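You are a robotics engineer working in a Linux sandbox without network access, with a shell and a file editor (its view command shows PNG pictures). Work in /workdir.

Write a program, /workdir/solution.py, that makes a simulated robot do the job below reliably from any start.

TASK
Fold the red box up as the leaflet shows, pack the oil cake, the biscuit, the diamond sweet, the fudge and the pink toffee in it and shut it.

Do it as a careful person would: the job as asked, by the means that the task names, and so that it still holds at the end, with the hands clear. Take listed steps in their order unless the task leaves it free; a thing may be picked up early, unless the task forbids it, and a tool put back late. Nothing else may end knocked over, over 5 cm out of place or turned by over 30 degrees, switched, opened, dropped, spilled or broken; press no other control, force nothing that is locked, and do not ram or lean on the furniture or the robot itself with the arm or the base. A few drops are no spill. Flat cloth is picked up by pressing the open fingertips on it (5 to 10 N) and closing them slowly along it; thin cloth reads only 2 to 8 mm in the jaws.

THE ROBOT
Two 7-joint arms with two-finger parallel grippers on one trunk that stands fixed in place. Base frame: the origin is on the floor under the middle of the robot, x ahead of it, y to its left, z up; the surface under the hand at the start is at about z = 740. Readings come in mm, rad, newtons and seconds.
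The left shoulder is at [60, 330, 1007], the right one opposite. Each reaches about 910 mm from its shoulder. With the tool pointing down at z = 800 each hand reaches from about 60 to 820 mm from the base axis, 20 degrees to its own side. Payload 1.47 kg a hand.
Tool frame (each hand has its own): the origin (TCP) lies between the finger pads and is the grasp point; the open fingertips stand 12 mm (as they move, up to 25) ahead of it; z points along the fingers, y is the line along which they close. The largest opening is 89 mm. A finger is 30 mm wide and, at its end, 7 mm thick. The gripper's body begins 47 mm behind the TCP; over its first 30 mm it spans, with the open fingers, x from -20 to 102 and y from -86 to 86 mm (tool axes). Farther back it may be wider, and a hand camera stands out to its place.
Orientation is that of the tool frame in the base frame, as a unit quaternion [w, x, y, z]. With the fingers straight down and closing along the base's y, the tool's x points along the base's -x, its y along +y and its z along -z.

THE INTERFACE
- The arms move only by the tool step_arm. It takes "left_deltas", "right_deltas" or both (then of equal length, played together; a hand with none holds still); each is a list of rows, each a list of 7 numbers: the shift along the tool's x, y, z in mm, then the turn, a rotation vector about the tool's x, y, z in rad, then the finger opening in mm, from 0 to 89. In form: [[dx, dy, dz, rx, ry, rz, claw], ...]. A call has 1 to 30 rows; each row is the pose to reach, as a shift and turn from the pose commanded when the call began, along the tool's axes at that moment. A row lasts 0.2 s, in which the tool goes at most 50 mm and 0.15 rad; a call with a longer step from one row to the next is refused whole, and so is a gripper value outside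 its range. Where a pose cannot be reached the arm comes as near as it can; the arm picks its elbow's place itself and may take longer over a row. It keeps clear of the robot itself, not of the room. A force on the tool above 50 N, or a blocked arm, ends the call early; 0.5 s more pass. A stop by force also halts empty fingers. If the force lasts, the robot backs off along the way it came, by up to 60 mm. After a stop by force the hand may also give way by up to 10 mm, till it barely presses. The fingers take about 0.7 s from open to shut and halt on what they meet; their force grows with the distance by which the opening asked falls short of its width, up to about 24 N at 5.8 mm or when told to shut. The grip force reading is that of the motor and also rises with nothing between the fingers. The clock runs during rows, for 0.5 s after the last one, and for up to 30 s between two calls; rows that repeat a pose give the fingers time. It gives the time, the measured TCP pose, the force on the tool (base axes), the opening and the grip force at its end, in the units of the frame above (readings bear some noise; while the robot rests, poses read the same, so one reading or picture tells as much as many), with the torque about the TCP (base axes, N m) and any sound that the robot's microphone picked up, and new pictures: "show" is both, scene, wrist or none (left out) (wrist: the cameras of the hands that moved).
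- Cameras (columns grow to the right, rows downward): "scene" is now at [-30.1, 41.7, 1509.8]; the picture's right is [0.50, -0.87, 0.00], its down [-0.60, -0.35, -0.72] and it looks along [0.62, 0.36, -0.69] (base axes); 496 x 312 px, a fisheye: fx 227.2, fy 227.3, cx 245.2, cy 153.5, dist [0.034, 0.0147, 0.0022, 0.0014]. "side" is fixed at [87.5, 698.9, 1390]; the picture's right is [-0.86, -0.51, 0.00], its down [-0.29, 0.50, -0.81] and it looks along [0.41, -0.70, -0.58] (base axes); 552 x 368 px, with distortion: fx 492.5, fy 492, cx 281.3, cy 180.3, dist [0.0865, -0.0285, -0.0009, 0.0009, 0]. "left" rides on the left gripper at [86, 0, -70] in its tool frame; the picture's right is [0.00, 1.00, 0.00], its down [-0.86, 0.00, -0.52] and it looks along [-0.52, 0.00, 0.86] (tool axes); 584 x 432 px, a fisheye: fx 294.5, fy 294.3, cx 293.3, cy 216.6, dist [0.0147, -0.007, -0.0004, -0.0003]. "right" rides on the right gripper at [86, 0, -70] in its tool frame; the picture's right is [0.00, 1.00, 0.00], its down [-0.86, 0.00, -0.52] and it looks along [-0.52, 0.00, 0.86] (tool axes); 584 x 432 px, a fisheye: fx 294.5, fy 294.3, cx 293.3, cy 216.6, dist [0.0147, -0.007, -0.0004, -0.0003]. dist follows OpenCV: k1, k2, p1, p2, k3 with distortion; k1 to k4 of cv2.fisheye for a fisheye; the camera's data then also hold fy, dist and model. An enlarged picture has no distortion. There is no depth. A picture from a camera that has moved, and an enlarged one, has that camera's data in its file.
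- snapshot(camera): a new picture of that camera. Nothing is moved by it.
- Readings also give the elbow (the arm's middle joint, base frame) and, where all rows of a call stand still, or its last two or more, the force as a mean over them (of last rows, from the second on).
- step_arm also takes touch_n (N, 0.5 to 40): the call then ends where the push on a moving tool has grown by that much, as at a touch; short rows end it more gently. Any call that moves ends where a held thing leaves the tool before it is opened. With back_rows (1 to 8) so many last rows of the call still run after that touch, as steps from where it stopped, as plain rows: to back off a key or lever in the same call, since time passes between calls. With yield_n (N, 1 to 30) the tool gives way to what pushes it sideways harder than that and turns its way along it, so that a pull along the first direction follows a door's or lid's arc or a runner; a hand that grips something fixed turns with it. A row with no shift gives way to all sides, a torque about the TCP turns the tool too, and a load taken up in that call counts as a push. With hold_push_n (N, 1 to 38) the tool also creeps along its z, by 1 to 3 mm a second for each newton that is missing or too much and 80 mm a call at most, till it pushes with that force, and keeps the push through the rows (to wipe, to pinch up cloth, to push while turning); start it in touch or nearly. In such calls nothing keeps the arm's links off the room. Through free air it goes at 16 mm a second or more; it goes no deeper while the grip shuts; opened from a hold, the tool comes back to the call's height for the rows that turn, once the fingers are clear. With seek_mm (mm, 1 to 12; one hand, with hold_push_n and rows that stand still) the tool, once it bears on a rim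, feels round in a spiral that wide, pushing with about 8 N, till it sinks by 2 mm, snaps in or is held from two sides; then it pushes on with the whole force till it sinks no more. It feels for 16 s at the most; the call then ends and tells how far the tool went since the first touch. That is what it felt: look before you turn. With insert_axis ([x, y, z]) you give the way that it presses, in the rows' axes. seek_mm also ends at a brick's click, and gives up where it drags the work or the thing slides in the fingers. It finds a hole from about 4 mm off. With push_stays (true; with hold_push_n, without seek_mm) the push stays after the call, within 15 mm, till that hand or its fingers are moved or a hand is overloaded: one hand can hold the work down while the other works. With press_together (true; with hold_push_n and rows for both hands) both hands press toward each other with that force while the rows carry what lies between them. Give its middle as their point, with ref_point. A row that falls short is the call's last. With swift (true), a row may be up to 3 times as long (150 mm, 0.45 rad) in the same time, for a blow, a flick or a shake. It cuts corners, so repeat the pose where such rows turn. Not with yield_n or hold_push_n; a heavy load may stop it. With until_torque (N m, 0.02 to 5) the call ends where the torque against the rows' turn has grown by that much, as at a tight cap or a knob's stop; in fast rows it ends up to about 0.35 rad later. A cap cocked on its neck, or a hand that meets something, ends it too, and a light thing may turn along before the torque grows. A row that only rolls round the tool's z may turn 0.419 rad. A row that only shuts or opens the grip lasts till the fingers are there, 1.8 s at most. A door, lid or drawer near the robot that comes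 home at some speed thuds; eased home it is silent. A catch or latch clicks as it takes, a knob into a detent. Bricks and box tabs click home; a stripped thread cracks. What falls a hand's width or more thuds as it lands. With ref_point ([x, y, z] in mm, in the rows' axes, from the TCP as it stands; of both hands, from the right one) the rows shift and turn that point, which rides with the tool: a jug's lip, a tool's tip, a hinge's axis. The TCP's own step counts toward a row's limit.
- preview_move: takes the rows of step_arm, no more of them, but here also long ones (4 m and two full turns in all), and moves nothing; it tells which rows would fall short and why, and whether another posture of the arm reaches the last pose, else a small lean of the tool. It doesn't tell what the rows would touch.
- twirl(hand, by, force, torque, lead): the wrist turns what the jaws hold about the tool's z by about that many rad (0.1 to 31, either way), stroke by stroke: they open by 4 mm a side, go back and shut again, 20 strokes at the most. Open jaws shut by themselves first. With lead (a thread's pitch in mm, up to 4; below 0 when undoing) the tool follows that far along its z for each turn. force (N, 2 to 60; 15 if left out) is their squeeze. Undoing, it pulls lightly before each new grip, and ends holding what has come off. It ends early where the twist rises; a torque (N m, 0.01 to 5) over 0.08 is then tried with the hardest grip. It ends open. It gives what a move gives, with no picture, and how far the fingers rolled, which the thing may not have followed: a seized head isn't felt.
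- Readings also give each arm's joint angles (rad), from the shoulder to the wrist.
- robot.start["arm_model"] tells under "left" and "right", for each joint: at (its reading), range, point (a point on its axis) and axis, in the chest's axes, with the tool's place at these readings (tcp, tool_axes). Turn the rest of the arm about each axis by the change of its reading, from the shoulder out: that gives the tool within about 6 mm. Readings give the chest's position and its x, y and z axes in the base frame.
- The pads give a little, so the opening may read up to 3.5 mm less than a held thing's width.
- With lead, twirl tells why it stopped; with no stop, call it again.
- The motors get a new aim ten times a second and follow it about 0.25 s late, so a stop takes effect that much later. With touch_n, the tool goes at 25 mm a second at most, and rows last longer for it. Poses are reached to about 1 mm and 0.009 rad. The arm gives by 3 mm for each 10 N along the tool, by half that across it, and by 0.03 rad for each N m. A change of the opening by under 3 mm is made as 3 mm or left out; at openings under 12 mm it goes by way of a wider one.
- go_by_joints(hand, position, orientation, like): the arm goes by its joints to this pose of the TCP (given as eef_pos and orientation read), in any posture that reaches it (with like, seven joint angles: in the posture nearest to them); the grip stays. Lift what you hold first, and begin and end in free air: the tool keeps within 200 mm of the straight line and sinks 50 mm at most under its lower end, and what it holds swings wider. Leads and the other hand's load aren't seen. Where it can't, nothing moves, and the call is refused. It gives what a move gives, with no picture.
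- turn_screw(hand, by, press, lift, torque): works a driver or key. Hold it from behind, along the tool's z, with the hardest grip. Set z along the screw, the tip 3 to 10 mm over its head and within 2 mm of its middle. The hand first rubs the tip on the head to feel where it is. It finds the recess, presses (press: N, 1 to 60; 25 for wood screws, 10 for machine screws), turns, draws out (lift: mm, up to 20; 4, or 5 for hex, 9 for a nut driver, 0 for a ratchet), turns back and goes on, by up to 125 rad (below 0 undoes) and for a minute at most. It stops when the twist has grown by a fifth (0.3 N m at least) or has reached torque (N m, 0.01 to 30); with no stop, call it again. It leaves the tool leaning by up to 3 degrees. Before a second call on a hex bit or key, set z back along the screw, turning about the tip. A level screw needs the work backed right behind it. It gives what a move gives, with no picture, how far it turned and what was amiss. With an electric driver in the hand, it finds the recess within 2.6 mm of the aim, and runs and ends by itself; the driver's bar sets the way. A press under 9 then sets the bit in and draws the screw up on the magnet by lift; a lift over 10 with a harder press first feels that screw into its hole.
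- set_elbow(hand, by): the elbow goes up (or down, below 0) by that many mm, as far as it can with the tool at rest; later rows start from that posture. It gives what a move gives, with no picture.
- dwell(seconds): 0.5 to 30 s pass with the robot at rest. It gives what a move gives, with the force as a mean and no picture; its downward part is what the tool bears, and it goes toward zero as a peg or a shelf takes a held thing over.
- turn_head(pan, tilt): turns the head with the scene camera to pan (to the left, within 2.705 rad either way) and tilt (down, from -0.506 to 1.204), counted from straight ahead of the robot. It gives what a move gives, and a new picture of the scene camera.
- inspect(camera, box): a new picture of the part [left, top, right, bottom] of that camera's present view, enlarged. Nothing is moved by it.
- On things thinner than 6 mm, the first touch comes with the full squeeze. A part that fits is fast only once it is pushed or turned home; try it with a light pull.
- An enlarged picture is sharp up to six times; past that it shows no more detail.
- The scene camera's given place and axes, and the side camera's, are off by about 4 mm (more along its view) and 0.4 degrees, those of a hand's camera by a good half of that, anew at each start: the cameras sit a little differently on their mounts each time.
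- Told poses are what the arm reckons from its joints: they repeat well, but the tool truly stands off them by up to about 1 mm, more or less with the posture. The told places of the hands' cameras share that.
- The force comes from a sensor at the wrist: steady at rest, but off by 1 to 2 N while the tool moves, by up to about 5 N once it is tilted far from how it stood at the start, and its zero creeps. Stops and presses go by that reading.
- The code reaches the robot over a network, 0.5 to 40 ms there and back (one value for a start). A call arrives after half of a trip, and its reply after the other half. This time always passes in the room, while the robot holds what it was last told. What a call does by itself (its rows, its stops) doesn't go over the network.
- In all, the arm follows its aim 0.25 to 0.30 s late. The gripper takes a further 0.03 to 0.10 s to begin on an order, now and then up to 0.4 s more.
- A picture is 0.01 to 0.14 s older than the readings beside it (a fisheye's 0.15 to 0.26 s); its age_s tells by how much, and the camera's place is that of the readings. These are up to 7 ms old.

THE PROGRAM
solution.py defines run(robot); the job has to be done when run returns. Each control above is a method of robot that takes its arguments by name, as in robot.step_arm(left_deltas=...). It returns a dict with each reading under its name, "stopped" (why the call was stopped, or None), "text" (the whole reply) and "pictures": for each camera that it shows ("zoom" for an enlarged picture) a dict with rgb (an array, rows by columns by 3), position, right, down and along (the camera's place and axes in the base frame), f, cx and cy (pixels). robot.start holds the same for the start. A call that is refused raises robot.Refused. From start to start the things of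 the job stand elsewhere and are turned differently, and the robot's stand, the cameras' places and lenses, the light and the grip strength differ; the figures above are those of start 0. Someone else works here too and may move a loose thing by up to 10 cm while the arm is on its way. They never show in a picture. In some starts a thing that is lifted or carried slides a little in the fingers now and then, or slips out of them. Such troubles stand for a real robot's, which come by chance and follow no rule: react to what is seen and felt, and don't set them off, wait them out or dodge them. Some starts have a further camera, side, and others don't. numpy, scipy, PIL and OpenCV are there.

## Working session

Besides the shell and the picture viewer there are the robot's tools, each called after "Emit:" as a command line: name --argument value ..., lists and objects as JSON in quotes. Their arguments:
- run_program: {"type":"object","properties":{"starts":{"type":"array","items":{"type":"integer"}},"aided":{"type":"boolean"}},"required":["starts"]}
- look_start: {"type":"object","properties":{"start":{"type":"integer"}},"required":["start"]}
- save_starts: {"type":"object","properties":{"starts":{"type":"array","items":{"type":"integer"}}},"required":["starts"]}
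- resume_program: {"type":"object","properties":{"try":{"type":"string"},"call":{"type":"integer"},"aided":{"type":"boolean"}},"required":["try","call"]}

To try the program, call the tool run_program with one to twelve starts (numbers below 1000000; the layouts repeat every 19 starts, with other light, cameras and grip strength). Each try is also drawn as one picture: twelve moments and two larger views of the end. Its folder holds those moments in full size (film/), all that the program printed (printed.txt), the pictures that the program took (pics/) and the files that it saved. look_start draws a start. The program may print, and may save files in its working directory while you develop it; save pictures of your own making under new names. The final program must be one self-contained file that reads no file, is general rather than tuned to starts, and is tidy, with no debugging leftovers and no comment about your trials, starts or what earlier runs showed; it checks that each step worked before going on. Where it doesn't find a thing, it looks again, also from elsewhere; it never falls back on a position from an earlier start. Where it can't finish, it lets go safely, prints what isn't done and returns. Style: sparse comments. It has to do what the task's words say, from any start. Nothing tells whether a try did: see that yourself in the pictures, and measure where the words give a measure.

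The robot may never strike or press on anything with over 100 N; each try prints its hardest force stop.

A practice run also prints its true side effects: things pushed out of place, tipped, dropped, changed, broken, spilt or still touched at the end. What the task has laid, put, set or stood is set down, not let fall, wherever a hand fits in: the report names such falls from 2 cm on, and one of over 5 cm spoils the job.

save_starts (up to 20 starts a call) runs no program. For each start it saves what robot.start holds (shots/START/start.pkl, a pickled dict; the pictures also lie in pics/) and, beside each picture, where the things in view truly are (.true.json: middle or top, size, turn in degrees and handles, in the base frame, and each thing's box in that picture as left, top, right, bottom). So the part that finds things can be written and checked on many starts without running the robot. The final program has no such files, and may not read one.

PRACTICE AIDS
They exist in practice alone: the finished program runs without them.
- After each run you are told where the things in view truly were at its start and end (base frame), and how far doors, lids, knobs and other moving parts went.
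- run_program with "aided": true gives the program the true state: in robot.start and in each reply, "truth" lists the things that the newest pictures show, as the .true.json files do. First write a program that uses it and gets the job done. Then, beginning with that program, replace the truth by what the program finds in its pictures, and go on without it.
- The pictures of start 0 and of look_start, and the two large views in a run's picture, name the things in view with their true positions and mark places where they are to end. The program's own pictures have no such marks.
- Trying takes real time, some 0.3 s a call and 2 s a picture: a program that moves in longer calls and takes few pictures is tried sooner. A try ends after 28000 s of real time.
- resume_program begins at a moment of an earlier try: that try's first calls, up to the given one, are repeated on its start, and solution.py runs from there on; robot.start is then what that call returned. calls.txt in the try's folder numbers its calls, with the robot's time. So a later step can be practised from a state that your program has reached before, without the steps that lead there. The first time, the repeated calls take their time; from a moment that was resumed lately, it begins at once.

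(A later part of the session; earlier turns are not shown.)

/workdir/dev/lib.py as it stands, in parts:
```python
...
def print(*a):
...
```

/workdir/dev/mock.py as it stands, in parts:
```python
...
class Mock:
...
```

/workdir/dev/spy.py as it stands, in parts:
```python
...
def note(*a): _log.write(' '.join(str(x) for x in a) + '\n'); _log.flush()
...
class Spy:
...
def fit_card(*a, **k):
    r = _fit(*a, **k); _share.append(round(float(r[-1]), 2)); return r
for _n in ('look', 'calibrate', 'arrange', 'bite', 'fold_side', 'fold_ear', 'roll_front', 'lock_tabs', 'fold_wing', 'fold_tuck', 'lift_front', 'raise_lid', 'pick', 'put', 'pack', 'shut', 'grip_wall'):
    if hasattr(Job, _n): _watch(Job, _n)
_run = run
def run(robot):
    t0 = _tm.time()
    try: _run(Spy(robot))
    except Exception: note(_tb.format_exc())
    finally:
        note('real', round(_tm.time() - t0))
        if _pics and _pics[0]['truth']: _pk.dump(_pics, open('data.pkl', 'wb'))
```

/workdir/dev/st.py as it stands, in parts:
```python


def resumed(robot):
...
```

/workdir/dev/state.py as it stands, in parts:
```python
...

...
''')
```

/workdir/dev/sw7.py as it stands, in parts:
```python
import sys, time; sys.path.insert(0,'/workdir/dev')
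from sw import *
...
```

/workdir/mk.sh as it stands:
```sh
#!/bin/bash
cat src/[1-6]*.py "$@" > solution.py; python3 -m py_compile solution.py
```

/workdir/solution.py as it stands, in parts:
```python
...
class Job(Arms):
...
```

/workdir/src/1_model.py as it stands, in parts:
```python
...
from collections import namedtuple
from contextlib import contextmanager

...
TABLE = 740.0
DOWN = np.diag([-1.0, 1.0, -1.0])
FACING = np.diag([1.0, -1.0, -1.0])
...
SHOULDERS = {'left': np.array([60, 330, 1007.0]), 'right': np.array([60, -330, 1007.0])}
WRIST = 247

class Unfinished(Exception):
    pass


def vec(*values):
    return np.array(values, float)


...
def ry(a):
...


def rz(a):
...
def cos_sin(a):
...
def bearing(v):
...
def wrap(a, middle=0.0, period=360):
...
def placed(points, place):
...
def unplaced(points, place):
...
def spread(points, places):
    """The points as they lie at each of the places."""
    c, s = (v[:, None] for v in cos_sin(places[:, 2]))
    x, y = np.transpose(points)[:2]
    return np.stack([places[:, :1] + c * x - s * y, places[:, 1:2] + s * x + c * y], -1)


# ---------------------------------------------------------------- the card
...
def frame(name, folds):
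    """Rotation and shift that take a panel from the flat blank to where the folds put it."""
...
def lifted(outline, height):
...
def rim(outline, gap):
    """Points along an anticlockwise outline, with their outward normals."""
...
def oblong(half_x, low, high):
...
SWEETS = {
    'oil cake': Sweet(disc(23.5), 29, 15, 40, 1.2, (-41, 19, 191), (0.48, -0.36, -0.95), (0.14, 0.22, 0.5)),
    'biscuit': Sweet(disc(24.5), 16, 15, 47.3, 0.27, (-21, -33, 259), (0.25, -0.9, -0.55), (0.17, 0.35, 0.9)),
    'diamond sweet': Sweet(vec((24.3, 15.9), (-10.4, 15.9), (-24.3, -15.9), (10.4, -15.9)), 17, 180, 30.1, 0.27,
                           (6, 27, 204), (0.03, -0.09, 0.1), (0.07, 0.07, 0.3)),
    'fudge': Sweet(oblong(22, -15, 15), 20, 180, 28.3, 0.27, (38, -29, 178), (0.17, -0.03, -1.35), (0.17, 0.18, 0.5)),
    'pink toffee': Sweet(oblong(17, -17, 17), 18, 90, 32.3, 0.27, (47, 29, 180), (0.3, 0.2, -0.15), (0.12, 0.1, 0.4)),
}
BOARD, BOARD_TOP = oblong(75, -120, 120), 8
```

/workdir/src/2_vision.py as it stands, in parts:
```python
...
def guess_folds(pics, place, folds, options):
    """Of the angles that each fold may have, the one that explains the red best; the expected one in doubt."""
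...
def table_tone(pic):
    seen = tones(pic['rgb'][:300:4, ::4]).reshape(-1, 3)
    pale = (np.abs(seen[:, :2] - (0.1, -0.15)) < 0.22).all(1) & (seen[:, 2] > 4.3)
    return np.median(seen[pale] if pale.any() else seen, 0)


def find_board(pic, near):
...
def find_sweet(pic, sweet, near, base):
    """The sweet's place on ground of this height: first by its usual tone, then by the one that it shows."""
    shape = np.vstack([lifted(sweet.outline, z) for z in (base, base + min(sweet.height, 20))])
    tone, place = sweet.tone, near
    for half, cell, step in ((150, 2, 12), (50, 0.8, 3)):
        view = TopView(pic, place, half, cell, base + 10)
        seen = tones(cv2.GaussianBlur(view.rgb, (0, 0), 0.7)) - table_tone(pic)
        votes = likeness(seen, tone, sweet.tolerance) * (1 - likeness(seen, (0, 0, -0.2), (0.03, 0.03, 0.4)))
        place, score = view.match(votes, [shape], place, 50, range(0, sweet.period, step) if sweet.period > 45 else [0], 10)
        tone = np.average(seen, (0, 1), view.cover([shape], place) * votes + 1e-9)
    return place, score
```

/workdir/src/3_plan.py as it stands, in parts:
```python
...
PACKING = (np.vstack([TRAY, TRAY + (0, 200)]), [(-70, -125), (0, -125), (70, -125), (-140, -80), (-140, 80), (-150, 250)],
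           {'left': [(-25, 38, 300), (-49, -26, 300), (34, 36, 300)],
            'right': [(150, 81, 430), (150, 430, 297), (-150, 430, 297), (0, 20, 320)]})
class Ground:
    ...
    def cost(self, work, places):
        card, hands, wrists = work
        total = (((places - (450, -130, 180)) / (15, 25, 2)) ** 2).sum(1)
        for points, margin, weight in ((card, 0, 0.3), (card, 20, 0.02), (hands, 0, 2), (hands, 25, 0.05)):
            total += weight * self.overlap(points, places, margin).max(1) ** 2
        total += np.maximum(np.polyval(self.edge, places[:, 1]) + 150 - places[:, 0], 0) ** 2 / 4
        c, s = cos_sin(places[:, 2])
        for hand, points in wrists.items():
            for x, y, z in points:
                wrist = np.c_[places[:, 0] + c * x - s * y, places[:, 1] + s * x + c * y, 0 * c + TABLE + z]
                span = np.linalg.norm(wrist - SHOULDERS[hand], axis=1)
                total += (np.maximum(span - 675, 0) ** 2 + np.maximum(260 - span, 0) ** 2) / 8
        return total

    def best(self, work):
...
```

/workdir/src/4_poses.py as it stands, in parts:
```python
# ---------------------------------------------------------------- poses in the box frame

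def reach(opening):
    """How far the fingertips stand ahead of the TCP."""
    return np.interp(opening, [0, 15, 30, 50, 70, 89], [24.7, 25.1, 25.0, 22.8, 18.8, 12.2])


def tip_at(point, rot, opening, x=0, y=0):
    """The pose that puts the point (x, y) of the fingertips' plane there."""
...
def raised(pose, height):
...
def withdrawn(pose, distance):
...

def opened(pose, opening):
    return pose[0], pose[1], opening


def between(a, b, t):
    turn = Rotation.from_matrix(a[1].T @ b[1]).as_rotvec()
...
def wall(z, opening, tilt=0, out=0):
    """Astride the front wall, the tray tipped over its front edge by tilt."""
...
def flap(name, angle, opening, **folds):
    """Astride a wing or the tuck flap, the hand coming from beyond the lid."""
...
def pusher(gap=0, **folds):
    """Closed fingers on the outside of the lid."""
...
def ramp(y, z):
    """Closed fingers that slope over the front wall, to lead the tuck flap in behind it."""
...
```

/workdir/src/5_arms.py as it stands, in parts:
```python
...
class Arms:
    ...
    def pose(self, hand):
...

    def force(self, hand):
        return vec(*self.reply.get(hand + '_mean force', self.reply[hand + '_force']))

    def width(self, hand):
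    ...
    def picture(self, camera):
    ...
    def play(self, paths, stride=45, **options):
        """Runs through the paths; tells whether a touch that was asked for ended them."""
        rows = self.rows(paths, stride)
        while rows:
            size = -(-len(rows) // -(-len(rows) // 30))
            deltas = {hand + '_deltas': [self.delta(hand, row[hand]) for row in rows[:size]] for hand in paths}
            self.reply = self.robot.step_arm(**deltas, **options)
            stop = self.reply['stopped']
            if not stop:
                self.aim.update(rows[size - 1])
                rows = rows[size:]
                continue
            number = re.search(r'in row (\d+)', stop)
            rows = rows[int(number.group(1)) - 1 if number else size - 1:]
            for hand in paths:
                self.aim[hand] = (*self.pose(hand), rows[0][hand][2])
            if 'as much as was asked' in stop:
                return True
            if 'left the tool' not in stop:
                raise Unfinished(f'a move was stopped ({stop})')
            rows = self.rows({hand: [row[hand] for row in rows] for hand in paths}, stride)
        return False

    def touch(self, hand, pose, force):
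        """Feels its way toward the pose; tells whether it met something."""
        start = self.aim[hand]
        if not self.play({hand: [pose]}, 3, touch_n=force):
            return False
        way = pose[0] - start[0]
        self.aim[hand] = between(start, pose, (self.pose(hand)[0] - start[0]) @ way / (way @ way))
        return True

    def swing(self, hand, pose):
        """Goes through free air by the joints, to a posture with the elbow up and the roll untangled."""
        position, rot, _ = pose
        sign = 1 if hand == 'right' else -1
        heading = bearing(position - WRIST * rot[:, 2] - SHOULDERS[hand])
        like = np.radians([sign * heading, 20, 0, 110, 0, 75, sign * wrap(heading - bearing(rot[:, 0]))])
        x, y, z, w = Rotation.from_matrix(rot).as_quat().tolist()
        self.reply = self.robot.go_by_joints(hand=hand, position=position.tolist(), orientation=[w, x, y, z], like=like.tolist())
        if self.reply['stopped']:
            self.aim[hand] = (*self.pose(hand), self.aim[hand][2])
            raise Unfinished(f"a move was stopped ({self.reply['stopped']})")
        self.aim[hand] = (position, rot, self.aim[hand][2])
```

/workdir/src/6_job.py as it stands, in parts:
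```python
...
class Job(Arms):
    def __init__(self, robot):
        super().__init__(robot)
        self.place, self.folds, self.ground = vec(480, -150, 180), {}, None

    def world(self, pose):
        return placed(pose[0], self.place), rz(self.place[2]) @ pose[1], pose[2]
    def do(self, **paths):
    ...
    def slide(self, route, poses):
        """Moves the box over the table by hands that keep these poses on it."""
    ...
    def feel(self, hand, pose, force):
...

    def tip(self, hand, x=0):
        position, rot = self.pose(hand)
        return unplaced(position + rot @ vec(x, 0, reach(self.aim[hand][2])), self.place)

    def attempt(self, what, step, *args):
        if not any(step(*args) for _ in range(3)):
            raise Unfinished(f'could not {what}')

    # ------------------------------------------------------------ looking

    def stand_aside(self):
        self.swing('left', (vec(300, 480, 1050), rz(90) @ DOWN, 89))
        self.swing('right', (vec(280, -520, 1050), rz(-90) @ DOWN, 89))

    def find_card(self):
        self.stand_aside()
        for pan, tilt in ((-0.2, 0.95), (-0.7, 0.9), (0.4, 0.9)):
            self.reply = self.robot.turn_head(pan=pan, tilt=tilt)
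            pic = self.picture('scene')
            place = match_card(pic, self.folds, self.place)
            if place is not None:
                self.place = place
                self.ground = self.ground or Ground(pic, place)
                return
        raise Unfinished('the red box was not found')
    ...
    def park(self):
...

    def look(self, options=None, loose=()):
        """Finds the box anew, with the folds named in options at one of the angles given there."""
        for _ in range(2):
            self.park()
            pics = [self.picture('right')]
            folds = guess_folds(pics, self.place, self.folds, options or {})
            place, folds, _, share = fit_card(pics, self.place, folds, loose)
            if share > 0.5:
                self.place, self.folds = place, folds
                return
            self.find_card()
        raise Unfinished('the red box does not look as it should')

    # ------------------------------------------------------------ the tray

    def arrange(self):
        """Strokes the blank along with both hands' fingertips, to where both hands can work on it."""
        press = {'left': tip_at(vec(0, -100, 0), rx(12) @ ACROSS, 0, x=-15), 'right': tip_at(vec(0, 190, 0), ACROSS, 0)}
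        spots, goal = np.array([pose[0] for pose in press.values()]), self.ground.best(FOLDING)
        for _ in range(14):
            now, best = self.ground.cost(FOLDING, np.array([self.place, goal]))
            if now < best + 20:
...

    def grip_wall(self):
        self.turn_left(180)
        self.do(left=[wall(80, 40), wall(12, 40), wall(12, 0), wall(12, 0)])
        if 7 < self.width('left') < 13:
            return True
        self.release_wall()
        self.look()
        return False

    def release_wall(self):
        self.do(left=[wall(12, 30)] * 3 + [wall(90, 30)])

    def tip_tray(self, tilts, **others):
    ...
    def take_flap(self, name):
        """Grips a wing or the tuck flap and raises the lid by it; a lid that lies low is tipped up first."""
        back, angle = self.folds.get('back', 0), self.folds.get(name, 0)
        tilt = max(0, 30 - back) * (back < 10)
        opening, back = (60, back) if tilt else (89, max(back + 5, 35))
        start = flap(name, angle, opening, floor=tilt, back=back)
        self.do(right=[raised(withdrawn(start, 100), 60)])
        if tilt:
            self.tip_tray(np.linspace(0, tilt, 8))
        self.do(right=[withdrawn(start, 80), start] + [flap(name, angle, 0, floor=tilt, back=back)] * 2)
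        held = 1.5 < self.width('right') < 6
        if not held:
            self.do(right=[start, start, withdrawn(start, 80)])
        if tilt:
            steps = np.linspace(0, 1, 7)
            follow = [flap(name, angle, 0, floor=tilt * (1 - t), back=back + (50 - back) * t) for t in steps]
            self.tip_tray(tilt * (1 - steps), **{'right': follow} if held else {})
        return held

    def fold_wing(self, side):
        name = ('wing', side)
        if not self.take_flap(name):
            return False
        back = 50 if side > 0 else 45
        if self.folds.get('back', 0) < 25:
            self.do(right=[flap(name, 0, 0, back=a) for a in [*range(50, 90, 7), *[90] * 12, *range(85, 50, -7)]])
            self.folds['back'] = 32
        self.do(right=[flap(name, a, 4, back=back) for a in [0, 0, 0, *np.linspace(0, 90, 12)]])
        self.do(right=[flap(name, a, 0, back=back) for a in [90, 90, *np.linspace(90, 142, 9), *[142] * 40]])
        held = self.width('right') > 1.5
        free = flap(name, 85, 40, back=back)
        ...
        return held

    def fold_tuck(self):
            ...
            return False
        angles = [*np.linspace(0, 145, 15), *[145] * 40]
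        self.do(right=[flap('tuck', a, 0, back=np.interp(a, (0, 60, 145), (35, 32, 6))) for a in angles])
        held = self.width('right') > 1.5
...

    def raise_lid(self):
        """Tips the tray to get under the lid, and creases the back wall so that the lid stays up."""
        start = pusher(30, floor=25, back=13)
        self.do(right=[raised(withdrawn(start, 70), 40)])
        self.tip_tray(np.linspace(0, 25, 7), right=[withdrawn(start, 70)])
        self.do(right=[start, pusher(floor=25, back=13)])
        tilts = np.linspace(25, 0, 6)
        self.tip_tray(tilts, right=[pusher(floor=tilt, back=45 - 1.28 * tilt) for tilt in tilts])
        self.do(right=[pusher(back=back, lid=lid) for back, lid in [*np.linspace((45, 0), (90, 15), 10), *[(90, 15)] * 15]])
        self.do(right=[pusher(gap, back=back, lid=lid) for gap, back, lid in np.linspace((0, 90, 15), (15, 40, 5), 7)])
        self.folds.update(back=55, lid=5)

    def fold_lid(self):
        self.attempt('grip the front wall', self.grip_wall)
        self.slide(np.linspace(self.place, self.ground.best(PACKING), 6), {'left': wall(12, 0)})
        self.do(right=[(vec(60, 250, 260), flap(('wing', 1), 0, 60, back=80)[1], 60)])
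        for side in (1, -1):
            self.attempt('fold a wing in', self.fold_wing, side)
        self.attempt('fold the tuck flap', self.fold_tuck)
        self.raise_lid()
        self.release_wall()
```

```bash
cd /workdir && python3 - <<'EOF'
import sys; sys.path.insert(0, 'dev'); from sub import *
sub('1', "(0.03, -0.09, 0.1), (0.07, 0.07, 0.3)", "(0.02, -0.09, 0.1), (0.08, 0.07, 0.42)")
sub('1', "(0.17, -0.03, -1.35), (0.17, 0.18, 0.5)", "(0.13, 0.03, -1.2), (0.17, 0.21, 0.55)")
sub('1', "(0.3, 0.2, -0.15), (0.12, 0.1, 0.4)", "(0.3, 0.2, -0.1), (0.14, 0.1, 0.45)")
sub('1', "from contextlib import contextmanager", "from contextlib import contextmanager, suppress")
sub('1', "class Unfinished(Exception):\n    pass\n", "class Unfinished(Exception):\n    pass\n\n\nclass Stopped(Unfinished):\n    pass\n")
sub('1', "BOARD, BOARD_TOP = oblong(75, -120, 120), 8\n", "BOARD, BOARD_TOP = oblong(75, -120, 120), 8\nINSIDE, WALLS = oblong(71, -64, 68), oblong(79, -73, 77)\n")
sub('2', "    tone, place = sweet.tone, near\n", "    pic = {**pic, 'rgb': pic['rgb'][:240]}  # the fingers fill the rows below\n    tone, place = sweet.tone, near\n")
sub('2', "pic['rgb'][:300:4, ::4]", "pic['rgb'][::4, ::4]")
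sub('5', 'raise Unfinished(f\'a move was stopped ({stop})\')', 'raise Stopped(f\'a move was stopped ({stop})\')')
sub('5', 'raise Unfinished(f"a move was stopped', 'raise Stopped(f"a move was stopped')
sub('5', "    def touch(self, hand, pose, force):", "    def touch(self, hand, pose, force, stride=3):")
sub('5', "self.play({hand: [pose]}, 3, touch_n=force)", "self.play({hand: [pose]}, stride, touch_n=force)")
sub('5', "    def force(self, hand):", '''    def fingertip(self, hand, x=0):
        position, rot = self.pose(hand)
        return position + rot @ vec(x, 0, reach(self.aim[hand][2]))

    def force(self, hand):''')
cut('6', "    def tip(self, hand, x=0):", "    # ------------------------------------------------------------ looking", '''    def tip(self, hand, x=0):
        return unplaced(self.fingertip(hand, x), self.place)

    def attempt(self, what, step, *args):
        for _ in range(3):
            try:
                if step(*args):
                    return
            except Stopped:
                self.let_go()
                self.look()
        raise Unfinished(f'could not {what}')

    def let_go(self):
        """Sets down a sweet that is held, opens both hands a little and takes them up and away."""
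        for hand in ('right', 'left'):
            with suppress(Stopped, self.robot.Refused):
                self.aim[hand] = (*self.pose(hand), self.aim[hand][2])
                if hand == 'left' and self.has_sweet():
                    self.touch(hand, raised(self.aim[hand], -100), 1.5)
                free = (*self.aim[hand][:2], min(self.width(hand) + 10, 89))
                self.play({hand: [free] * 3 + [withdrawn(free, 50), raised(withdrawn(free, 50), 70)]}, 20)

''')
sub('6', "        self.place, self.folds, self.ground = vec(480, -150, 180), {}, None\n", "        self.place, self.folds, self.ground = vec(480, -150, 180), {}, None\n        self.board, self.sweets = None, {}\n")
cut('6', "    def look(self, options=None", "    # ------------------------------------------------------------ the tray", '''    def overview(self):
        if not self.folds.get('back'):
            self.park()
            return self.picture('right')
        if not np.allclose(self.aim['right'][0], self.world(AWAY)[0], atol=30):
            here = unplaced(self.aim['right'][0], self.place)
            self.do(right=[(vec(here[0], max(here[1], 330), 300), AWAY[1], 89), AWAY])
        self.fly(self.world((vec(0, 0, 260), rz(180) @ FACING, 89)))
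        return self.picture('left')

    def look(self, options=None, loose=()):
        """Finds the box anew, with the folds named in options at one of the angles given there."""
        for _ in range(2):
            pics = [self.overview()]
            folds = guess_folds(pics, self.place, self.folds, options or {})
            place, folds, _, share = fit_card(pics, self.place, folds, loose)
            if share > 0.5:
                self.place, self.folds = place, folds
                return
            self.find_card()
        raise Unfinished('the red box does not look as it should')

''')
sub('5', "    def swing(self, hand, pose):", '''    def fly(self, pose):
        """Moves the left hand, rolling it the way round that its wrist allows."""
        start = self.aim['left']
        azimuth = np.mean([wrap(bearing(rot[:, 0]), 345) for rot in (start[1], pose[1])])
        middle = np.r_[(start[0] + pose[0])[:2] / 2, max(start[0][2], pose[0][2])]
        self.play({'left': [(middle, rz(azimuth) @ FACING, pose[2]), pose, pose, pose]})

    def swing(self, hand, pose):''')
sub('4', "def opened(pose, opening):\n    return pose[0], pose[1], opening\n\n\n", "")
sub('4', "# ---------------------------------------------------------------- poses in the box frame\n\n", "# ---------------------------------------------------------------- poses in the box frame\n\nAWAY = (vec(0, 400, 300), DOWN, 89)\n\n\n")
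sub('3', '''        c, s = (v[:, None] for v in cos_sin(places[:, 2]))
        (x, y), shifts = np.transpose(points), places[:, :2] - self.corner
        at = np.array([shifts[:, 1:] + s * x + c * y, shifts[:, :1] + c * x - s * y]) / self.view.cell
        return np.maximum(margin - map_coordinates(self.room, at, order=1, mode='nearest'), 0)
''', '''        columns, rows = np.moveaxis(spread(points, places) - self.corner, -1, 0) / self.view.cell
        return np.maximum(margin - map_coordinates(self.room, [rows, columns], order=1, mode='nearest'), 0)
''')
sub('3', '''        c, s = cos_sin(places[:, 2])
        for hand, points in wrists.items():
            for x, y, z in points:
                wrist = np.c_[places[:, 0] + c * x - s * y, places[:, 1] + s * x + c * y, 0 * c + TABLE + z]
                span = np.linalg.norm(wrist - SHOULDERS[hand], axis=1)
                total += (np.maximum(span - 675, 0) ** 2 + np.maximum(260 - span, 0) ** 2) / 8
''', '''        for hand, points in wrists.items():
            level = np.linalg.norm(spread(points, places) - SHOULDERS[hand][:2], axis=2)
            span = np.hypot(level, TABLE + np.array(points)[:, 2] - SHOULDERS[hand][2])
            total += (np.maximum(span - 675, 0) ** 2 + np.maximum(260 - span, 0) ** 2).sum(1) / 8
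''')
open('src/4_poses.py', 'a').write('''# ---------------------------------------------------------------- poses and room for the sweets

CARRY = 66


def grasp(place, lean, z, opening):
    """Fingertips at this height above the table, the camera on the side of the place's yaw."""
    return tip_at(vec(place[0], place[1], TABLE + z), rz(place[2]) @ ry(lean) @ FACING, opening)


def vantage(point, azimuth, z):
    """A pose from which the left camera sees the point, as nearly from above as the arm reaches."""
    way = point[:2] - 20 * vec(*cos_sin(azimuth)) - SHOULDERS['left'][:2]
    most = np.sqrt(690 ** 2 - (TABLE + z + WRIST - SHOULDERS['left'][2]) ** 2)
    return np.r_[SHOULDERS['left'][:2] + way * min(1, most / np.linalg.norm(way)), TABLE + z], rz(azimuth) @ FACING, 89


def footprint(name, place):
    return spread(SWEETS[name].outline, place[None])[0]


def jaws(opening, thickness):
    return rim(oblong(15, -opening / 2 - thickness, opening / 2 + thickness), 8)[0]


def beyond(points, outline):
    """How far points lie outside a convex outline; below 0 inside it."""
    on, normals = rim(outline, 500)
    return (points @ normals.T - (on * normals).sum(1)).max(-1)


def crowding(points, outlines):
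    return sum(np.maximum(5 - beyond(points, outline).min(-1), 0) ** 2 for outline in outlines)


def jutting(points, outline):
    return np.maximum(beyond(points, outline).max(-1) + 3, 0) ** 2


def best_grasp(sweet, place, others, box):
    """Place, lean and opening of the grasp that is best within reach and clear of the others and of the box."""
    options = []
    for azimuth in wrap(place[2] + np.arange(0, 360, sweet.period), 345):
        at = vec(*place[:2], azimuth)
        in_box = np.r_[unplaced(np.r_[place[:2], 0], box)[:2], azimuth - box[2]]
        for gap in (16, 8) if 190 < azimuth < 480 else ():
            opening = np.ptp(sweet.outline[:, 1]) + gap
            cost = crowding(spread(jaws(opening, 10), at[None]), others) + (abs(azimuth - 270) / 100 - gap / 2)
            if beyond(in_box[:2], WALLS) < 0:
                cost += jutting(spread(jaws(opening, 17), in_box[None]), WALLS) + 100 * (cos_sin(in_box[2])[1] > 0.4)
            for lean in range(-15, 16, 3):
                position, rot, _ = grasp(at, lean, CARRY, opening)
                span = np.linalg.norm(position - WRIST * rot[:, 2] - SHOULDERS['left'])
                options.append((np.sum(cost) + max(span - 695, 0) ** 2 / 10 + abs(lean) / 3, at, lean, opening))
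    return min(options, key=lambda option: option[0])[1:]


def free_slot(sweet, others):
    """The place in the box, nearest to the one meant for the sweet, that leaves room for it and the fingers."""
    slots = np.vstack([sweet.slot, np.mgrid[-51:52:3, -45:49:3, 170:271:20].reshape(3, -1).T])
    body, opening = spread(np.vstack([rim(sweet.outline, 8)[0], (0, 0)]), slots), np.ptp(sweet.outline[:, 1]) + 7
    cost = crowding(body, others) + crowding(spread(jaws(opening, 10), slots), others)
    cost += 5 * jutting(body, INSIDE) + 5 * jutting(spread(jaws(opening, 17), slots), WALLS)
    return slots[np.argmin(cost + np.linalg.norm((slots - sweet.slot) / (10, 10, 30), axis=1))]


''')
cut('6', "    def grip_wall(self):", "    def release_wall", '''    def grip_wall(self):
        self.fly(self.world(wall(80, 40)))
        self.do(left=[wall(12, 40), wall(12, 0), wall(12, 0)])
        return 7 < self.width('left') < 13

''')
sub('6', "        tilt = max(0, 30 - back) * (back < 10)\n", "        tilt = (30 - back) * (back < 27)\n")
cut('6', "    def fold_wing(self, side):", "        self.do(right=[flap(name, a, 0, back=back) for a in [90, 90", '''    def fold_wing(self, side):
        name = ('wing', side)
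        if not self.take_flap(name):
            return False
        back, angle = 50 if side > 0 else 45, self.folds.get(name, 0)
        if self.folds.get('back', 0) < 27:
            self.do(right=[flap(name, angle, 0, back=a) for a in [*range(50, 90, 7), *[90] * 12, *range(85, 50, -7)]])
            self.folds['back'] = 32
        self.do(right=[flap(name, a, 4, back=back) for a in [angle] * 3 + [*np.linspace(angle, 90, 12)]])
''')
sub('6', "        angles = [*np.linspace(0, 145, 15), *[145] * 40]\n", "        angles = [*np.linspace(self.folds.get('tuck', 0), 145, 15), *[145] * 40]\n")
cut('6', "    def raise_lid(self):", None, '''    def raise_lid(self):
        """Tips the tray to get under the lid, and creases the back wall so that the lid stays up."""
        start = pusher(30, floor=25, back=13)
        self.do(right=[raised(withdrawn(start, 70), 40)])
        self.tip_tray(np.linspace(0, 25, 7), right=[withdrawn(start, 70)])
        self.do(right=[start, pusher(floor=25, back=13)])
        tilts = np.linspace(25, 0, 6)
        self.tip_tray(tilts, right=[pusher(floor=tilt, back=45 - 1.28 * tilt) for tilt in tilts])
        self.do(right=[pusher(back=back, lid=lid) for back, lid in [*np.linspace((45, 0), (90, 15), 10), *[(90, 15)] * 15]])
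        self.do(right=[pusher(gap, back=back, lid=lid) for gap, back, lid in np.linspace((0, 90, 15), (15, 40, 5), 7)])
        self.do(right=[withdrawn(pusher(35, back=40), 70)])
        self.folds['back'] = 40

    def fold_lid(self):
        flaps = [('wing', 1), ('wing', -1), 'tuck']
        if self.grip_wall():
            self.slide(np.linspace(self.place, self.ground.best(PACKING), 6), {'left': wall(12, 0)})
            self.do(right=[(vec(60, 300, 280), flap(('wing', 1), 0, 60, back=80)[1], 60)])
            todo = [name for name in flaps if self.folds.get(name, 0) < 70]
            if all(self.fold_tuck() if name == 'tuck' else self.fold_wing(name[1]) for name in todo):
                self.raise_lid()
        self.release_wall()
        self.look({'back': range(0, 71, 10), **dict.fromkeys(flaps, (0, 25, 50))}, ['back'])
        return min(self.folds.get(name, 0) for name in flaps) > 70

    # ------------------------------------------------------------ the sweets

    def has_sweet(self):
        return self.width('left') > 14 and self.reply['left_grasp_force'] > 1.2

    def in_box(self, name):
        """The sweet's outline in the box frame."""
        return unplaced(lifted(footprint(name, self.sweets[name]), 0), self.place)[:, :2]

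    def view(self, point, azimuth, z=190):
        self.fly(vantage(point, azimuth, z))
        return self.picture('left')

    def find_sweets(self):
        for point in (vec(560, 150), vec(450, 300), vec(700, 100), vec(450, 0)):
            self.board = find_board(self.view(point, 200, 280), point)
            if self.board is not None:
                self.sweets = dict.fromkeys(SWEETS, self.board)
                return
        raise Unfinished('the board with the sweets was not found')

    def seek(self, pic, name, near):
        """Tells whether the picture shows the sweet about there, and notes its place."""
        base = 3 if beyond(unplaced(np.r_[near[:2], 0], self.place)[:2], WALLS) < 0 else BOARD_TOP
        place, score = find_sweet(pic, SWEETS[name], near, base)
        if score > 0.33:
            self.sweets[name] = place
        return score > 0.33

    def spot(self, name):
        """Looks for a sweet where it was last, from other sides, and then all along the way to the box."""
        last = self.sweets[name]
        views = [(last, 0), (last, -70), (last, 70)] + [(point, 0) for point in np.linspace(self.place, self.board, 4)]
        while views:
            point, turn = views.pop(0)
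            near_box = np.linalg.norm(point[:2] - self.place[:2]) < 130
            pic = self.view(point, (self.place[2] + 200 if near_box else 270) + turn)
            if not self.seek(pic, name, point):
                continue
            for other, place in self.sweets.items():
                if other != name and np.linalg.norm(place[:2] - point[:2]) < 130:
                    self.seek(pic, other, place)
            if np.linalg.norm(self.sweets[name][:2] - point[:2]) < 45 or len(views) < 2:
                return
            views[0] = (self.sweets[name], turn)
        raise Unfinished(f'the {name} was not found')

    def squeeze(self, sweet):
        """Closes the jaws by steps till they hold the sweet lightly."""
        (position, rot, _), opening = self.aim['left'], sweet.grip
        for _ in range(8):
            self.play({'left': [(position, rot, opening + gap) for gap in (5, 5, 0, 0)]})
            force = self.reply['left_grasp_force']
            if force > 2.8:
                return True
            opening = max(opening - (5 - force) * sweet.give, 15)
        return False

    def pick(self, name, place, lean, opening):
        self.fly(grasp(place, lean, CARRY, opening))
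        self.play({'left': [grasp(place, lean, 45, opening)]})
        self.touch('left', grasp(place, lean, -3, opening), 2, 2.5)
        z = self.fingertip('left')[2] - TABLE + 2.5
        if z < 18:
            self.play({'left': [(*grasp(place, lean, z, SWEETS[name].grip)[:2], opening)] * 2})
            if self.squeeze(SWEETS[name]):
                opening = self.aim['left'][2]
            else:
                self.play({'left': [(*self.aim['left'][:2], opening)] * 3})
        self.play({'left': [grasp(place, lean, height, opening) for height in (z + 3, z + 12, CARRY)]}, 25)
        return self.has_sweet()

    def put(self, name, place, lean):
        """Sets the sweet down by touch; keeps it if it would stand higher than the box's walls."""
        sweet, opening = SWEETS[name], self.aim['left'][2]
        self.fly(grasp(place, lean, CARRY, opening))
        if self.has_sweet():
            self.touch('left', grasp(place, lean, 0, opening), 1.5, 2)
            if self.fingertip('left')[2] - TABLE + sweet.height < 48:
                opening = max(np.ptp(sweet.outline[:, 1]), opening) + 7
                self.play({'left': [(*raised(self.aim['left'], 0.7)[:2], opening)] * 4})
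                self.sweets[name] = place
            self.play({'left': [grasp(place, lean, CARRY, opening)]}, 15)
        return not self.has_sweet()

    def pack(self, name):
        sweet = SWEETS[name]
        for _ in range(5):
            self.spot(name)
            if beyond(self.in_box(name), INSIDE).max() < 3:
                return
            others = [other for other in SWEETS if other != name]
            place, lean, opening = best_grasp(sweet, self.sweets[name], [footprint(n, self.sweets[n]) for n in others], self.place)
            if self.pick(name, place, lean, opening):
                slot = free_slot(sweet, [self.in_box(other) for other in others])
                if not self.put(name, np.r_[placed(np.r_[slot[:2], 0], self.place)[:2], slot[2] + self.place[2]], lean):
                    self.put(name, place, lean)
                self.look(loose=['back'])
        raise Unfinished(f'could not pack the {name}')

    # ------------------------------------------------------------ shutting

    def shut(self):
        back, lid = self.folds['back'], self.folds.get('lid', 0)
        start = pusher(35, back=back, lid=lid)
        self.fly(self.world(ramp(-110, 130)))
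        self.do(left=[ramp(-65.5, 80), ramp(-65.5, 66)], right=[raised(withdrawn(start, 70), 40), withdrawn(start, 70), start])
        if not self.feel('left', ramp(-65.5, 47), 2):
            raise Unfinished("the box's front wall was not felt")
        top = self.tip('left', -15)[2]
        self.do(left=[ramp(-65.5, top - 4)] * 2)
        angles = [*np.linspace((back, lid), (90, max(lid, 35)), 10), *np.linspace((90, max(lid, 35)), (90, 70), 8)]
        self.do(right=[pusher(back=a, lid=b) for a, b in angles])
        self.feel('right', pusher(back=90, lid=80), 10)
        self.do(left=[ramp(-67.5, top + 2), ramp(-78.5, top), ramp(-78.5, top - 7)])
        any(self.feel('right', pusher(back=90, lid=angle), 10) for angle in (86, 93))
        self.do(right=[pusher(gap, back=90, lid=90) for gap in (10, 40)])
        self.do(left=[ramp(-92, 77), ramp(-152, 157)], right=[pusher(160, back=90, lid=90)])
        self.folds.update(back=90, lid=90)
        self.look({'lid': range(20, 91, 10)}, ['lid'])
        return self.folds['lid'] > 84


''')
EOF
python3 dev/state.py 045_start0 179 > dev/st.py; cat dev/st.py | cut -c1-400
cat > dev/t3.py <<'EOF'


def run(robot):
    self = resumed(robot)
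    self.folds.update(back=40, lid=0)
    flaps = [('wing', 1), ('wing', -1), 'tuck']
    self.look({'back': range(0, 71, 10), **dict.fromkeys(flaps, (0, 25, 50))}, ['back'])
    self.find_sweets()
    for name in SWEETS: self.pack(name)
    self.shut()
EOF
python3 - <<'EOF'
import sys; sys.path.insert(0, '/workdir/dev'); from sub import *
sub('/workdir/dev/spy.py', "'pick', 'put', 'pack', 'shut', 'grip_wall')", "'pick', 'put', 'pack', 'shut', 'grip_wall', 'spot', 'fold_lid', 'let_go')")
sub('/workdir/dev/spy.py', "_run = run\n", '''_find = find_sweet
def find_sweet(pic, sweet, near, base):
    p, s = _find(pic, sweet, near, base); n = [k for k, v in SWEETS.items() if v is sweet][0]; t = _spy[0].T.get(n)
    note('      see', n, p, round(s, 2), '' if not t else f"err={p[:2] - t['centre'][:2]} {wrap(p[2] - t['yaw'] + 33.2 * (n == 'diamond sweet'), 0, sweet.period) * (sweet.period > 45):.0f}")
    return p, s
_spy = []
_run = run
''')
sub('/workdir/dev/spy.py', "    try: _run(Spy(robot))", "    _spy.append(Spy(robot))\n    try: _run(_spy[0])")
EOF
./mk.sh dev/st.py dev/t3.py dev/spy.py; cat dev/mock.py | head -50
```

```text
def resumed(robot):
    self = Job(robot)
    self.place, self.folds = vec(*[440.0, -114.0, 180.0]), {('side', 1): 90, ('ear', 1, 1): 82, ('ear', 1, -1): 82, ('side', -1): 90, ('ear', -1, 1): 82, ('ear', -1, -1): 82, 'front': 90, 'top': 90, 'inner': 90, 'back': 55, ('wing', 1): 83, ('wing', -1): 83, 'tuck': 85, 'lid': 5}
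    self.mounts = {k: np.array(v) for k, v in {'scene': [0.0, 0.0, 0.0, 0.0, 0.0, 0.0], 'left': [1.646, 1.798, 2.063, -0.109, -0.019, 0.25], 'right': [2.968, 1.388, 0.338, -0.335, -0.282, 0.106]}.items()}
    for hand in SHOULDERS:
        p, R = self.pose(hand); x, y, z, w = Rotation.from_matrix(R).as_quat().tolist()
        self.reply = robot.go_by_joints(hand=hand, position=(p + (0, 0, 20)).tolist(), orientation=[w, x, y, z], like=list(self.reply[hand + '_joint angles']))
        self.aim[hand] = (p + (0, 0, 20), R, 89)
    return self

"""Smoke test: runs solution.py against a kinematic stand-in that shows what the program expects."""
import sys, os, pickle, json
os.chdir('/tmp'); S = {}; exec(compile(open('/workdir/solution.py').read(), 'solution.py', 'exec'), S); globals().update({k: v for k, v in S.items() if not k.startswith('__')})
class Mock:
    class Refused(Exception): pass
    def __init__(s, n):
        s.start = pickle.load(open(f'/workdir/shots/{n}/start.pkl', 'rb')); s.r = dict(s.start); s.t = 0
        s.things = {t['name']: t for t in json.load(open(f'/workdir/shots/{n}/pics/000_scene.true.json'))['things']}
        s.P = {}; s.mount = {}; s.far = {}
        for h in ('left', 'right'):
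            w, x, y, z = s.r[h + '_orientation']; s.P[h] = p, R = np.array(s.r[h + '_eef_pos']), Rotation.from_quat([x, y, z, w]).as_matrix(); c = s.start['pictures'][h]
            s.mount[h] = {k: R.T @ (c[k] - p * (k == 'position')) for k in ('position', 'right', 'down', 'along')}
    def who(s):
        f = sys._getframe(1); names = []
        while f:
            names.append(f.f_code.co_name)
            if isinstance(f.f_locals.get('self'), S['Job']): s.job = f.f_locals['self']
            f = f.f_back
        return names
    def out(s, stop=None):
        for h, (p, R) in s.P.items():
            x, y, z, w = Rotation.from_matrix(R).as_quat(); s.r[h + '_eef_pos'] = list(p); s.r[h + '_orientation'] = [w, x, y, z]
        return dict(s.r, stopped=stop, text='', time=round(s.t, 1))
    def step_arm(s, **k):
        who = s.who(); stop = None; name = next(n for n in who if hasattr(S['Job'], n) and n not in ('play', 'do', 'feel', 'touch', '__init__'))
        for h in ('left', 'right'):
            rows = np.array(k.get(h + '_deltas', []))
            if not len(rows): continue
            assert len(rows) <= 30 and rows[:, 6].min() >= 0 and rows[:, 6].max() <= 89
            last = np.zeros(7); p, R = s.P[h]
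            for row in rows:
                assert np.linalg.norm(row[:3] - last[:3]) <= 50 and (Rotation.from_rotvec(row[3:6]) * Rotation.from_rotvec(last[3:6]).inv()).magnitude() <= .15, who; last = row
                d = np.linalg.norm(p + R @ row[:3] - 247 * (R @ Rotation.from_rotvec(row[3:6]).as_matrix())[:, 2] - SHOULDERS[h])
                if not 230 < d < 700: s.far[name, h] = max(s.far.get((name, h), 465), round(d), key=lambda v: abs(v - 465))
            short = {'holding': 8, 'bite': 7.5, 'lock_tabs': 9, 'put': 5, 'set_ramp': 8, 'is_shut': 8}.get(name) if 'touch_n' in k else None
            row = rows[-1].copy()
            if short: row[:3] *= 1 - short / np.linalg.norm(row[:3]); stop = f'stopped in row {len(rows)} as much as was asked'
            s.P[h] = p + R @ row[:3], R @ Rotation.from_rotvec(row[3:6]).as_matrix()
            if name == 'lock_tabs' and s.P[h][0][2] < 816.7: s.P[h][0][2] = 816.7; s.job.sync = s.job.sync
            least = {'roll_front': 9, 'grip_wall': 9, 'take_flap': 3, 'fold_wing': 3, 'fold_tuck': 3}.get(name, 0)
            s.r[h + '_gripper_width'] = max(row[6], least); s.r[h + '_grasp_force'] = 4.
            s.r[h + '_force'] = s.P[h][1][:, 1] * (12 * (1 if h == 'left' and abs(s.P[h][1][0, 1]) > .7 else -1)) if name == 'bite' else np.zeros(3)
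        s.t += .5 + .2 * max(len(k.get(h + '_deltas', [])) for h in ('left', 'right'))
        r = s.out(stop)
        if name == 'lock_tabs': s.P['left'] = p + R @ row[:3], s.P['left'][1]
        return r
    def go_by_joints(s, hand, position, orientation, like):
        w, x, y, z = orientation; s.P[hand] = np.array(position), Rotation.from_quat([x, y, z, w]).as_matrix(); return s.out()
    def turn_head(s, **k): return s.out()
    def dwell(s, **k): return s.out()
```

Emit:
resume_program --try "045_start0" --call 179 --aided true

```text
start 0: the program ran to its end; ended at 430 s after 15 calls; force stops 0; side effects: none; picture: runs/056_start0/film.png
truly, at the start (base frame, mm): red box middle [463.0, -102.0, 741.0], turned 172.0 degrees; oil cake middle [423.0, 190.0, 762.0], turned -88.0 degrees; red box inside top [462.0, -103.0, 743.0], turned 172.0 degrees; biscuit middle [462.0, 263.0, 756.0], turned -88.0 degrees; diamond sweet middle [505.0, 193.0, 756.0], turned -80.0 degrees; fudge middle [544.0, 266.0, 758.0], turned -4.0 degrees; pink toffee middle [587.0, 196.0, 757.0], turned -95.0 degrees; cotton wick middle [495.0, 402.0, 757.0], turned 90.0 degrees; oil cup middle [496.0, 474.0, 751.0], turned 90.0 degrees; cotton wick middle [445.0, 402.0, 757.0], turned 90.0 degrees; cotton wick middle [545.0, 402.0, 757.0], turned 90.0 degrees; cotton wick middle [395.0, 402.0, 757.0], turned 90.0 degrees; oil cup middle [392.0, 474.0, 751.0], turned 90.0 degrees; oil cup middle [444.0, 550.0, 751.0], turned 90.0 degrees; cotton wick middle [345.0, 402.0, 757.0], turned 90.0 degrees; oil cup middle [548.0, 550.0, 751.0], turned 90.0 degrees
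truly, at the end (base frame, mm): red box middle [435.0, -172.0, 741.0], turned -180.0 degrees; oil cake middle [423.0, 190.0, 762.0], turned -88.0 degrees; red box inside top [435.0, -174.0, 743.0], turned -180.0 degrees; biscuit middle [462.0, 263.0, 756.0], turned -88.0 degrees; diamond sweet middle [505.0, 193.0, 756.0], turned -80.0 degrees; fudge middle [544.0, 266.0, 758.0], turned -4.0 degrees; pink toffee middle [587.0, 196.0, 757.0], turned -95.0 degrees; oil cup middle [340.0, 550.0, 751.0], turned 90.0 degrees; oil cup middle [392.0, 474.0, 751.0], turned 90.0 degrees; cotton wick middle [345.0, 402.0, 757.0], turned 90.0 degrees; cotton wick middle [395.0, 402.0, 757.0], turned 90.0 degrees; yellow t-shirt middle [451.0, -542.0, 763.0], its own corners (two of the hem, then the upper outer ends) [[400.0, -565.0, 743.0], [456.0, -535.0, 742.0], [485.0, -602.0, 741.0], [399.0, -449.0, 744.0]], the middle of its top edge [496.0, -505.0, 743.0], 21% lying open; oil cup middle [444.0, 550.0, 751.0], turned 90.0 degrees; red box right lid wing middle [339.0, -384.0, 742.0], turned to 0.0 degrees (shut 90.0, open 0.0); cotton wick middle [445.0, 402.0, 757.0], turned 90.0 degrees; red box lid flap middle [435.0, -477.0, 742.0], turned to 0.2 degrees (shut 90.0, open 0.0)
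truly, parts that move: red box right front ear turns from 90 (shut) to 0 (open) degrees: -0 at the start, -50.9 to 146.6 on the way, 79.2 at the end; red box right side turns from 90 (shut) to 0 (open) degrees: -0 at the start, -0 to 152.5 on the way, 89.9 at the end; red box front wall turns from 90 (shut) to 0 (open) degrees: -0 at the start, -0 to 90 on the way, 12.8 at the end; red box lid flap turns from 90 (shut) to 0 (open) degrees: 0 at the start, 0 to 0.2 on the way, 0.2 at the end; red box right back ear turns from 90 (shut) to 0 (open) degrees: 0 at the start, -50.9 to 151.4 on the way, 82.3 at the end; red box back wall turns from 90 (shut) to 0 (open) degrees: -0 at the start, -0.5 to 0.3 on the way, 0 at the end; red box right lid wing turns from 90 (shut) to 0 (open) degrees: 0 at the start, 0 to 0 on the way, 0 at the end; red box left side turns from 90 (shut) to 0 (open) degrees: -0 at the start, -0 to 148.9 on the way, 89.2 at the end
```

```bash
cd /workdir && cat > src/7_run.py <<'EOF'
def run(robot):
    job = Job(robot)
    steps = [('fold the tray', job.fold_tray),
             ('fold the lid', lambda: job.attempt("fold the lid's flaps", job.fold_lid)),
             ('find the sweets', job.find_sweets),
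             *[(f'pack the {name}', lambda name=name: job.pack(name)) for name in SWEETS],
             ('shut the box', lambda: job.attempt('shut the lid', job.shut))]
    try:
        while steps:
            steps[0][1]()
            steps.pop(0)
    except (Unfinished, robot.Refused) as trouble:
        job.let_go()
        print(f'Gave up: {trouble}. Not done: ' + ', '.join(what for what, _ in steps))
EOF
cat > mk.sh <<'EOF'
#!/bin/bash
cat src/[1-7]*.py "$@" > solution.py; python3 -m py_compile solution.py
EOF
./mk.sh dev/spy.py; sed -n 50,100p dev/mock.py; python3 -m pyflakes solution.py 2>&1 | head
```

```text
    def dwell(s, **k): return s.out()
    def snapshot(s, camera):
        s.who(); c = dict(s.start['pictures'][camera])
        if camera != 'scene':
            p, R = s.P[camera]; c.update({k: R @ v + p * (k == 'position') for k, v in s.mount[camera].items()}); v = remounted(c, np.zeros(6))
            m = card_mask(v, s.job.place, s.job.folds)[..., None]
            c['rgb'] = np.uint8(cv2.GaussianBlur(m * vec(150, 40, 35) + (1 - m) * vec(170, 155, 130), (0, 0), 1))
        return dict(pictures={camera: c}, text='')
for n in map(int, sys.argv[1:]):
    m = Mock(n); S['run'](m); print(n, round(m.t), m.far)
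if os.path.exists('log.txt'): os.system("grep -v '^\\[' log.txt | grep -v -e '-> True' -e '== look' -e '== bite' | tail -20 | cut -c1-200")
python3.13: No module named pyflakes
```

```bash
cd /workdir && python3 - <<'EOF'
import sys; sys.path.insert(0, '/workdir/dev'); from sub import *
M = '/workdir/dev/mock.py'
sub(M, "'put': 5, 'set_ramp': 8, 'is_shut': 8}", "'put': 5, 'pick': 11, 'shut': 8}")
sub(M, "'fold_tuck': 3}.get(name, 0)", "'fold_tuck': 3}.get(name, 0)\n            if name == 'squeeze': s.held = row[6]\n            if row[6] > s.held + 1: s.held = 0")
sub(M, "s.r[h + '_grasp_force'] = 4.", "s.r[h + '_grasp_force'] = 4. * (s.held > 0)")
sub(M, "s.P = {};", "s.held = 0; s.P = {};")
sub(M, "    m = Mock(n); S['run'](m)", """    m = Mock(n)
    def fs(pic, sweet, near, base):
        name = [k for k, v in SWEETS.items() if v is sweet][0]; known = m.job.sweets[name]
        return (vec(*m.things[name]['centre'][:2], m.things[name]['yaw'] - 33.2 * (name == 'diamond sweet')) if known is m.job.board else known), .7
    S['find_sweet'] = fs; S['find_board'] = lambda pic, near: vec(*m.things['diamond sweet']['centre'][:2], 90) + (0, 20, 0)
    S['run'](m)""")
EOF
time python3 dev/mock.py 0 10; grep -E "== (put|pick|pack|shut)" /tmp/log.txt | cut -c1-150 | head -20
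```

```text
   == arrange () -> None [406.5 -68.5 182.9]   
   == roll_front () -> False [404.9 -64.1 183.5]   
   == roll_front () -> False [404.8 -63.8 183.5]   
   == roll_front () -> False [404.6 -63.4 183.6]   
   == let_go () -> None [404.6 -63.4 183.6]   
real 3
   == arrange () -> None [406.5 -68.5 182.9]   
   == roll_front () -> False [404.9 -64.1 183.5]   
   == roll_front () -> False [404.8 -63.8 183.5]   
   == roll_front () -> False [404.6 -63.4 183.6]   
   == let_go () -> None [404.6 -63.4 183.6]   
real 3
Gave up: could not roll the front wall over. Not done: fold the tray, fold the lid, find the sweets, pack the oil cake, pack the biscuit, pack the diamond sweet, pack the fudge, pack the pink toffee, shut the box
0 302 {('fold_ear', 'right'): 227}
Gave up: could not roll the front wall over. Not done: fold the tray, fold the lid, find the sweets, pack the oil cake, pack the biscuit, pack the diamond sweet, pack the fudge, pack the pink toffee, shut the box
10 0 {}
real	0m6.419s
user	0m6.033s
sys	0m0.309s
```

```bash
cd /workdir && sed -i "s/least = {'roll_front': 9,/least = {'roll_front': 9, 'pinch_home': 9,/" dev/mock.py && sed -i "s/^for n in map(int, sys.argv\[1:\]):/for n in map(int, sys.argv[1:2]):/" dev/mock.py && python3 dev/mock.py 10; grep -E "== (put|pick|pack|shut)" /tmp/log.txt | cut -c1-150 | head -20
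```

```text
   == arrange () -> None [ 450.5 -129.5  181.6]   
   == raise_lid () -> None [ 450. -132.  180.]   
   == spot ('oil cake',) -> None [ 450.1 -129.8  180.3]   
   == put ('oil cake', array([ 491.2, -148.6,  371.3]), -6) -> False [ 450.1 -129.8  180.3]   
   == put ('oil cake', array([757., 173., 317.]), -6) -> False [ 450.1 -129.8  180.3]   
   == spot ('oil cake',) -> None [ 450.2 -127.8  180.6]   
   == put ('oil cake', array([ 491.4, -146.4,  371.6]), -6) -> False [ 450.2 -127.8  180.6]   
   == put ('oil cake', array([757., 173., 317.]), -6) -> False [ 450.2 -127.8  180.6]   
   == spot ('oil cake',) -> None [ 450.2 -125.9  180.8]   
   == put ('oil cake', array([ 491.5, -144.3,  371.8]), -6) -> False [ 450.2 -125.9  180.8]   
   == put ('oil cake', array([757., 173., 317.]), -6) -> False [ 450.2 -125.9  180.8]   
   == spot ('oil cake',) -> None [ 450.2 -124.   180.9]   
   == put ('oil cake', array([ 491.5, -142.3,  371.9]), -6) -> False [ 450.2 -124.   180.9]   
   == put ('oil cake', array([757., 173., 317.]), -6) -> False [ 450.2 -124.   180.9]   
   == spot ('oil cake',) -> None [ 450.1 -122.   181. ]   
   == put ('oil cake', array([ 491.5, -140.3,  372. ]), -6) -> False [ 450.1 -122.   181. ]   
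   == put ('oil cake', array([757., 173., 317.]), -6) -> False [ 450.1 -122.   181. ]   
   == let_go () -> None [ 450.2 -119.9  181.2]   
real 4
Gave up: could not pack the oil cake. Not done: pack the oil cake, pack the biscuit, pack the diamond sweet, pack the fudge, pack the pink toffee, shut the box
10 553 {('fly', 'left'): 711}
   == pick ('oil cake', array([757., 173., 317.]), -6, np.float64(63.0)) -> True [ 450.1 -129.8  180.3]   
   == put ('oil cake', array([ 491.2, -148.6,  371.3]), -6) -> False [ 450.1 -129.8  180.3]   
   == put ('oil cake', array([757., 173., 317.]), -6) -> False [ 450.1 -129.8  180.3]   
   == pick ('oil cake', array([757., 173., 317.]), -6, np.float64(63.0)) -> True [ 450.2 -127.8  180.6]   
   == put ('oil cake', array([ 491.4, -146.4,  371.6]), -6) -> False [ 450.2 -127.8  180.6]   
   == put ('oil cake', array([757., 173., 317.]), -6) -> False [ 450.2 -127.8  180.6]   
   == pick ('oil cake', array([757., 173., 317.]), -6, np.float64(63.0)) -> True [ 450.2 -125.9  180.8]   
   == put ('oil cake', array([ 491.5, -144.3,  371.8]), -6) -> False [ 450.2 -125.9  180.8]   
   == put ('oil cake', array([757., 173., 317.]), -6) -> False [ 450.2 -125.9  180.8]   
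   == pick ('oil cake', array([757., 173., 317.]), -6, np.float64(63.0)) -> True [ 450.2 -124.   180.9]   
   == put ('oil cake', array([ 491.5, -142.3,  371.9]), -6) -> False [ 450.2 -124.   180.9]   
   == put ('oil cake', array([757., 173., 317.]), -6) -> False [ 450.2 -124.   180.9]   
   == pick ('oil cake', array([757., 173., 317.]), -6, np.float64(63.0)) -> True [ 450.1 -122.   181. ]   
   == put ('oil cake', array([ 491.5, -140.3,  372. ]), -6) -> False [ 450.1 -122.   181. ]   
   == put ('oil cake', array([757., 173., 317.]), -6) -> False [ 450.1 -122.   181. ]   
```

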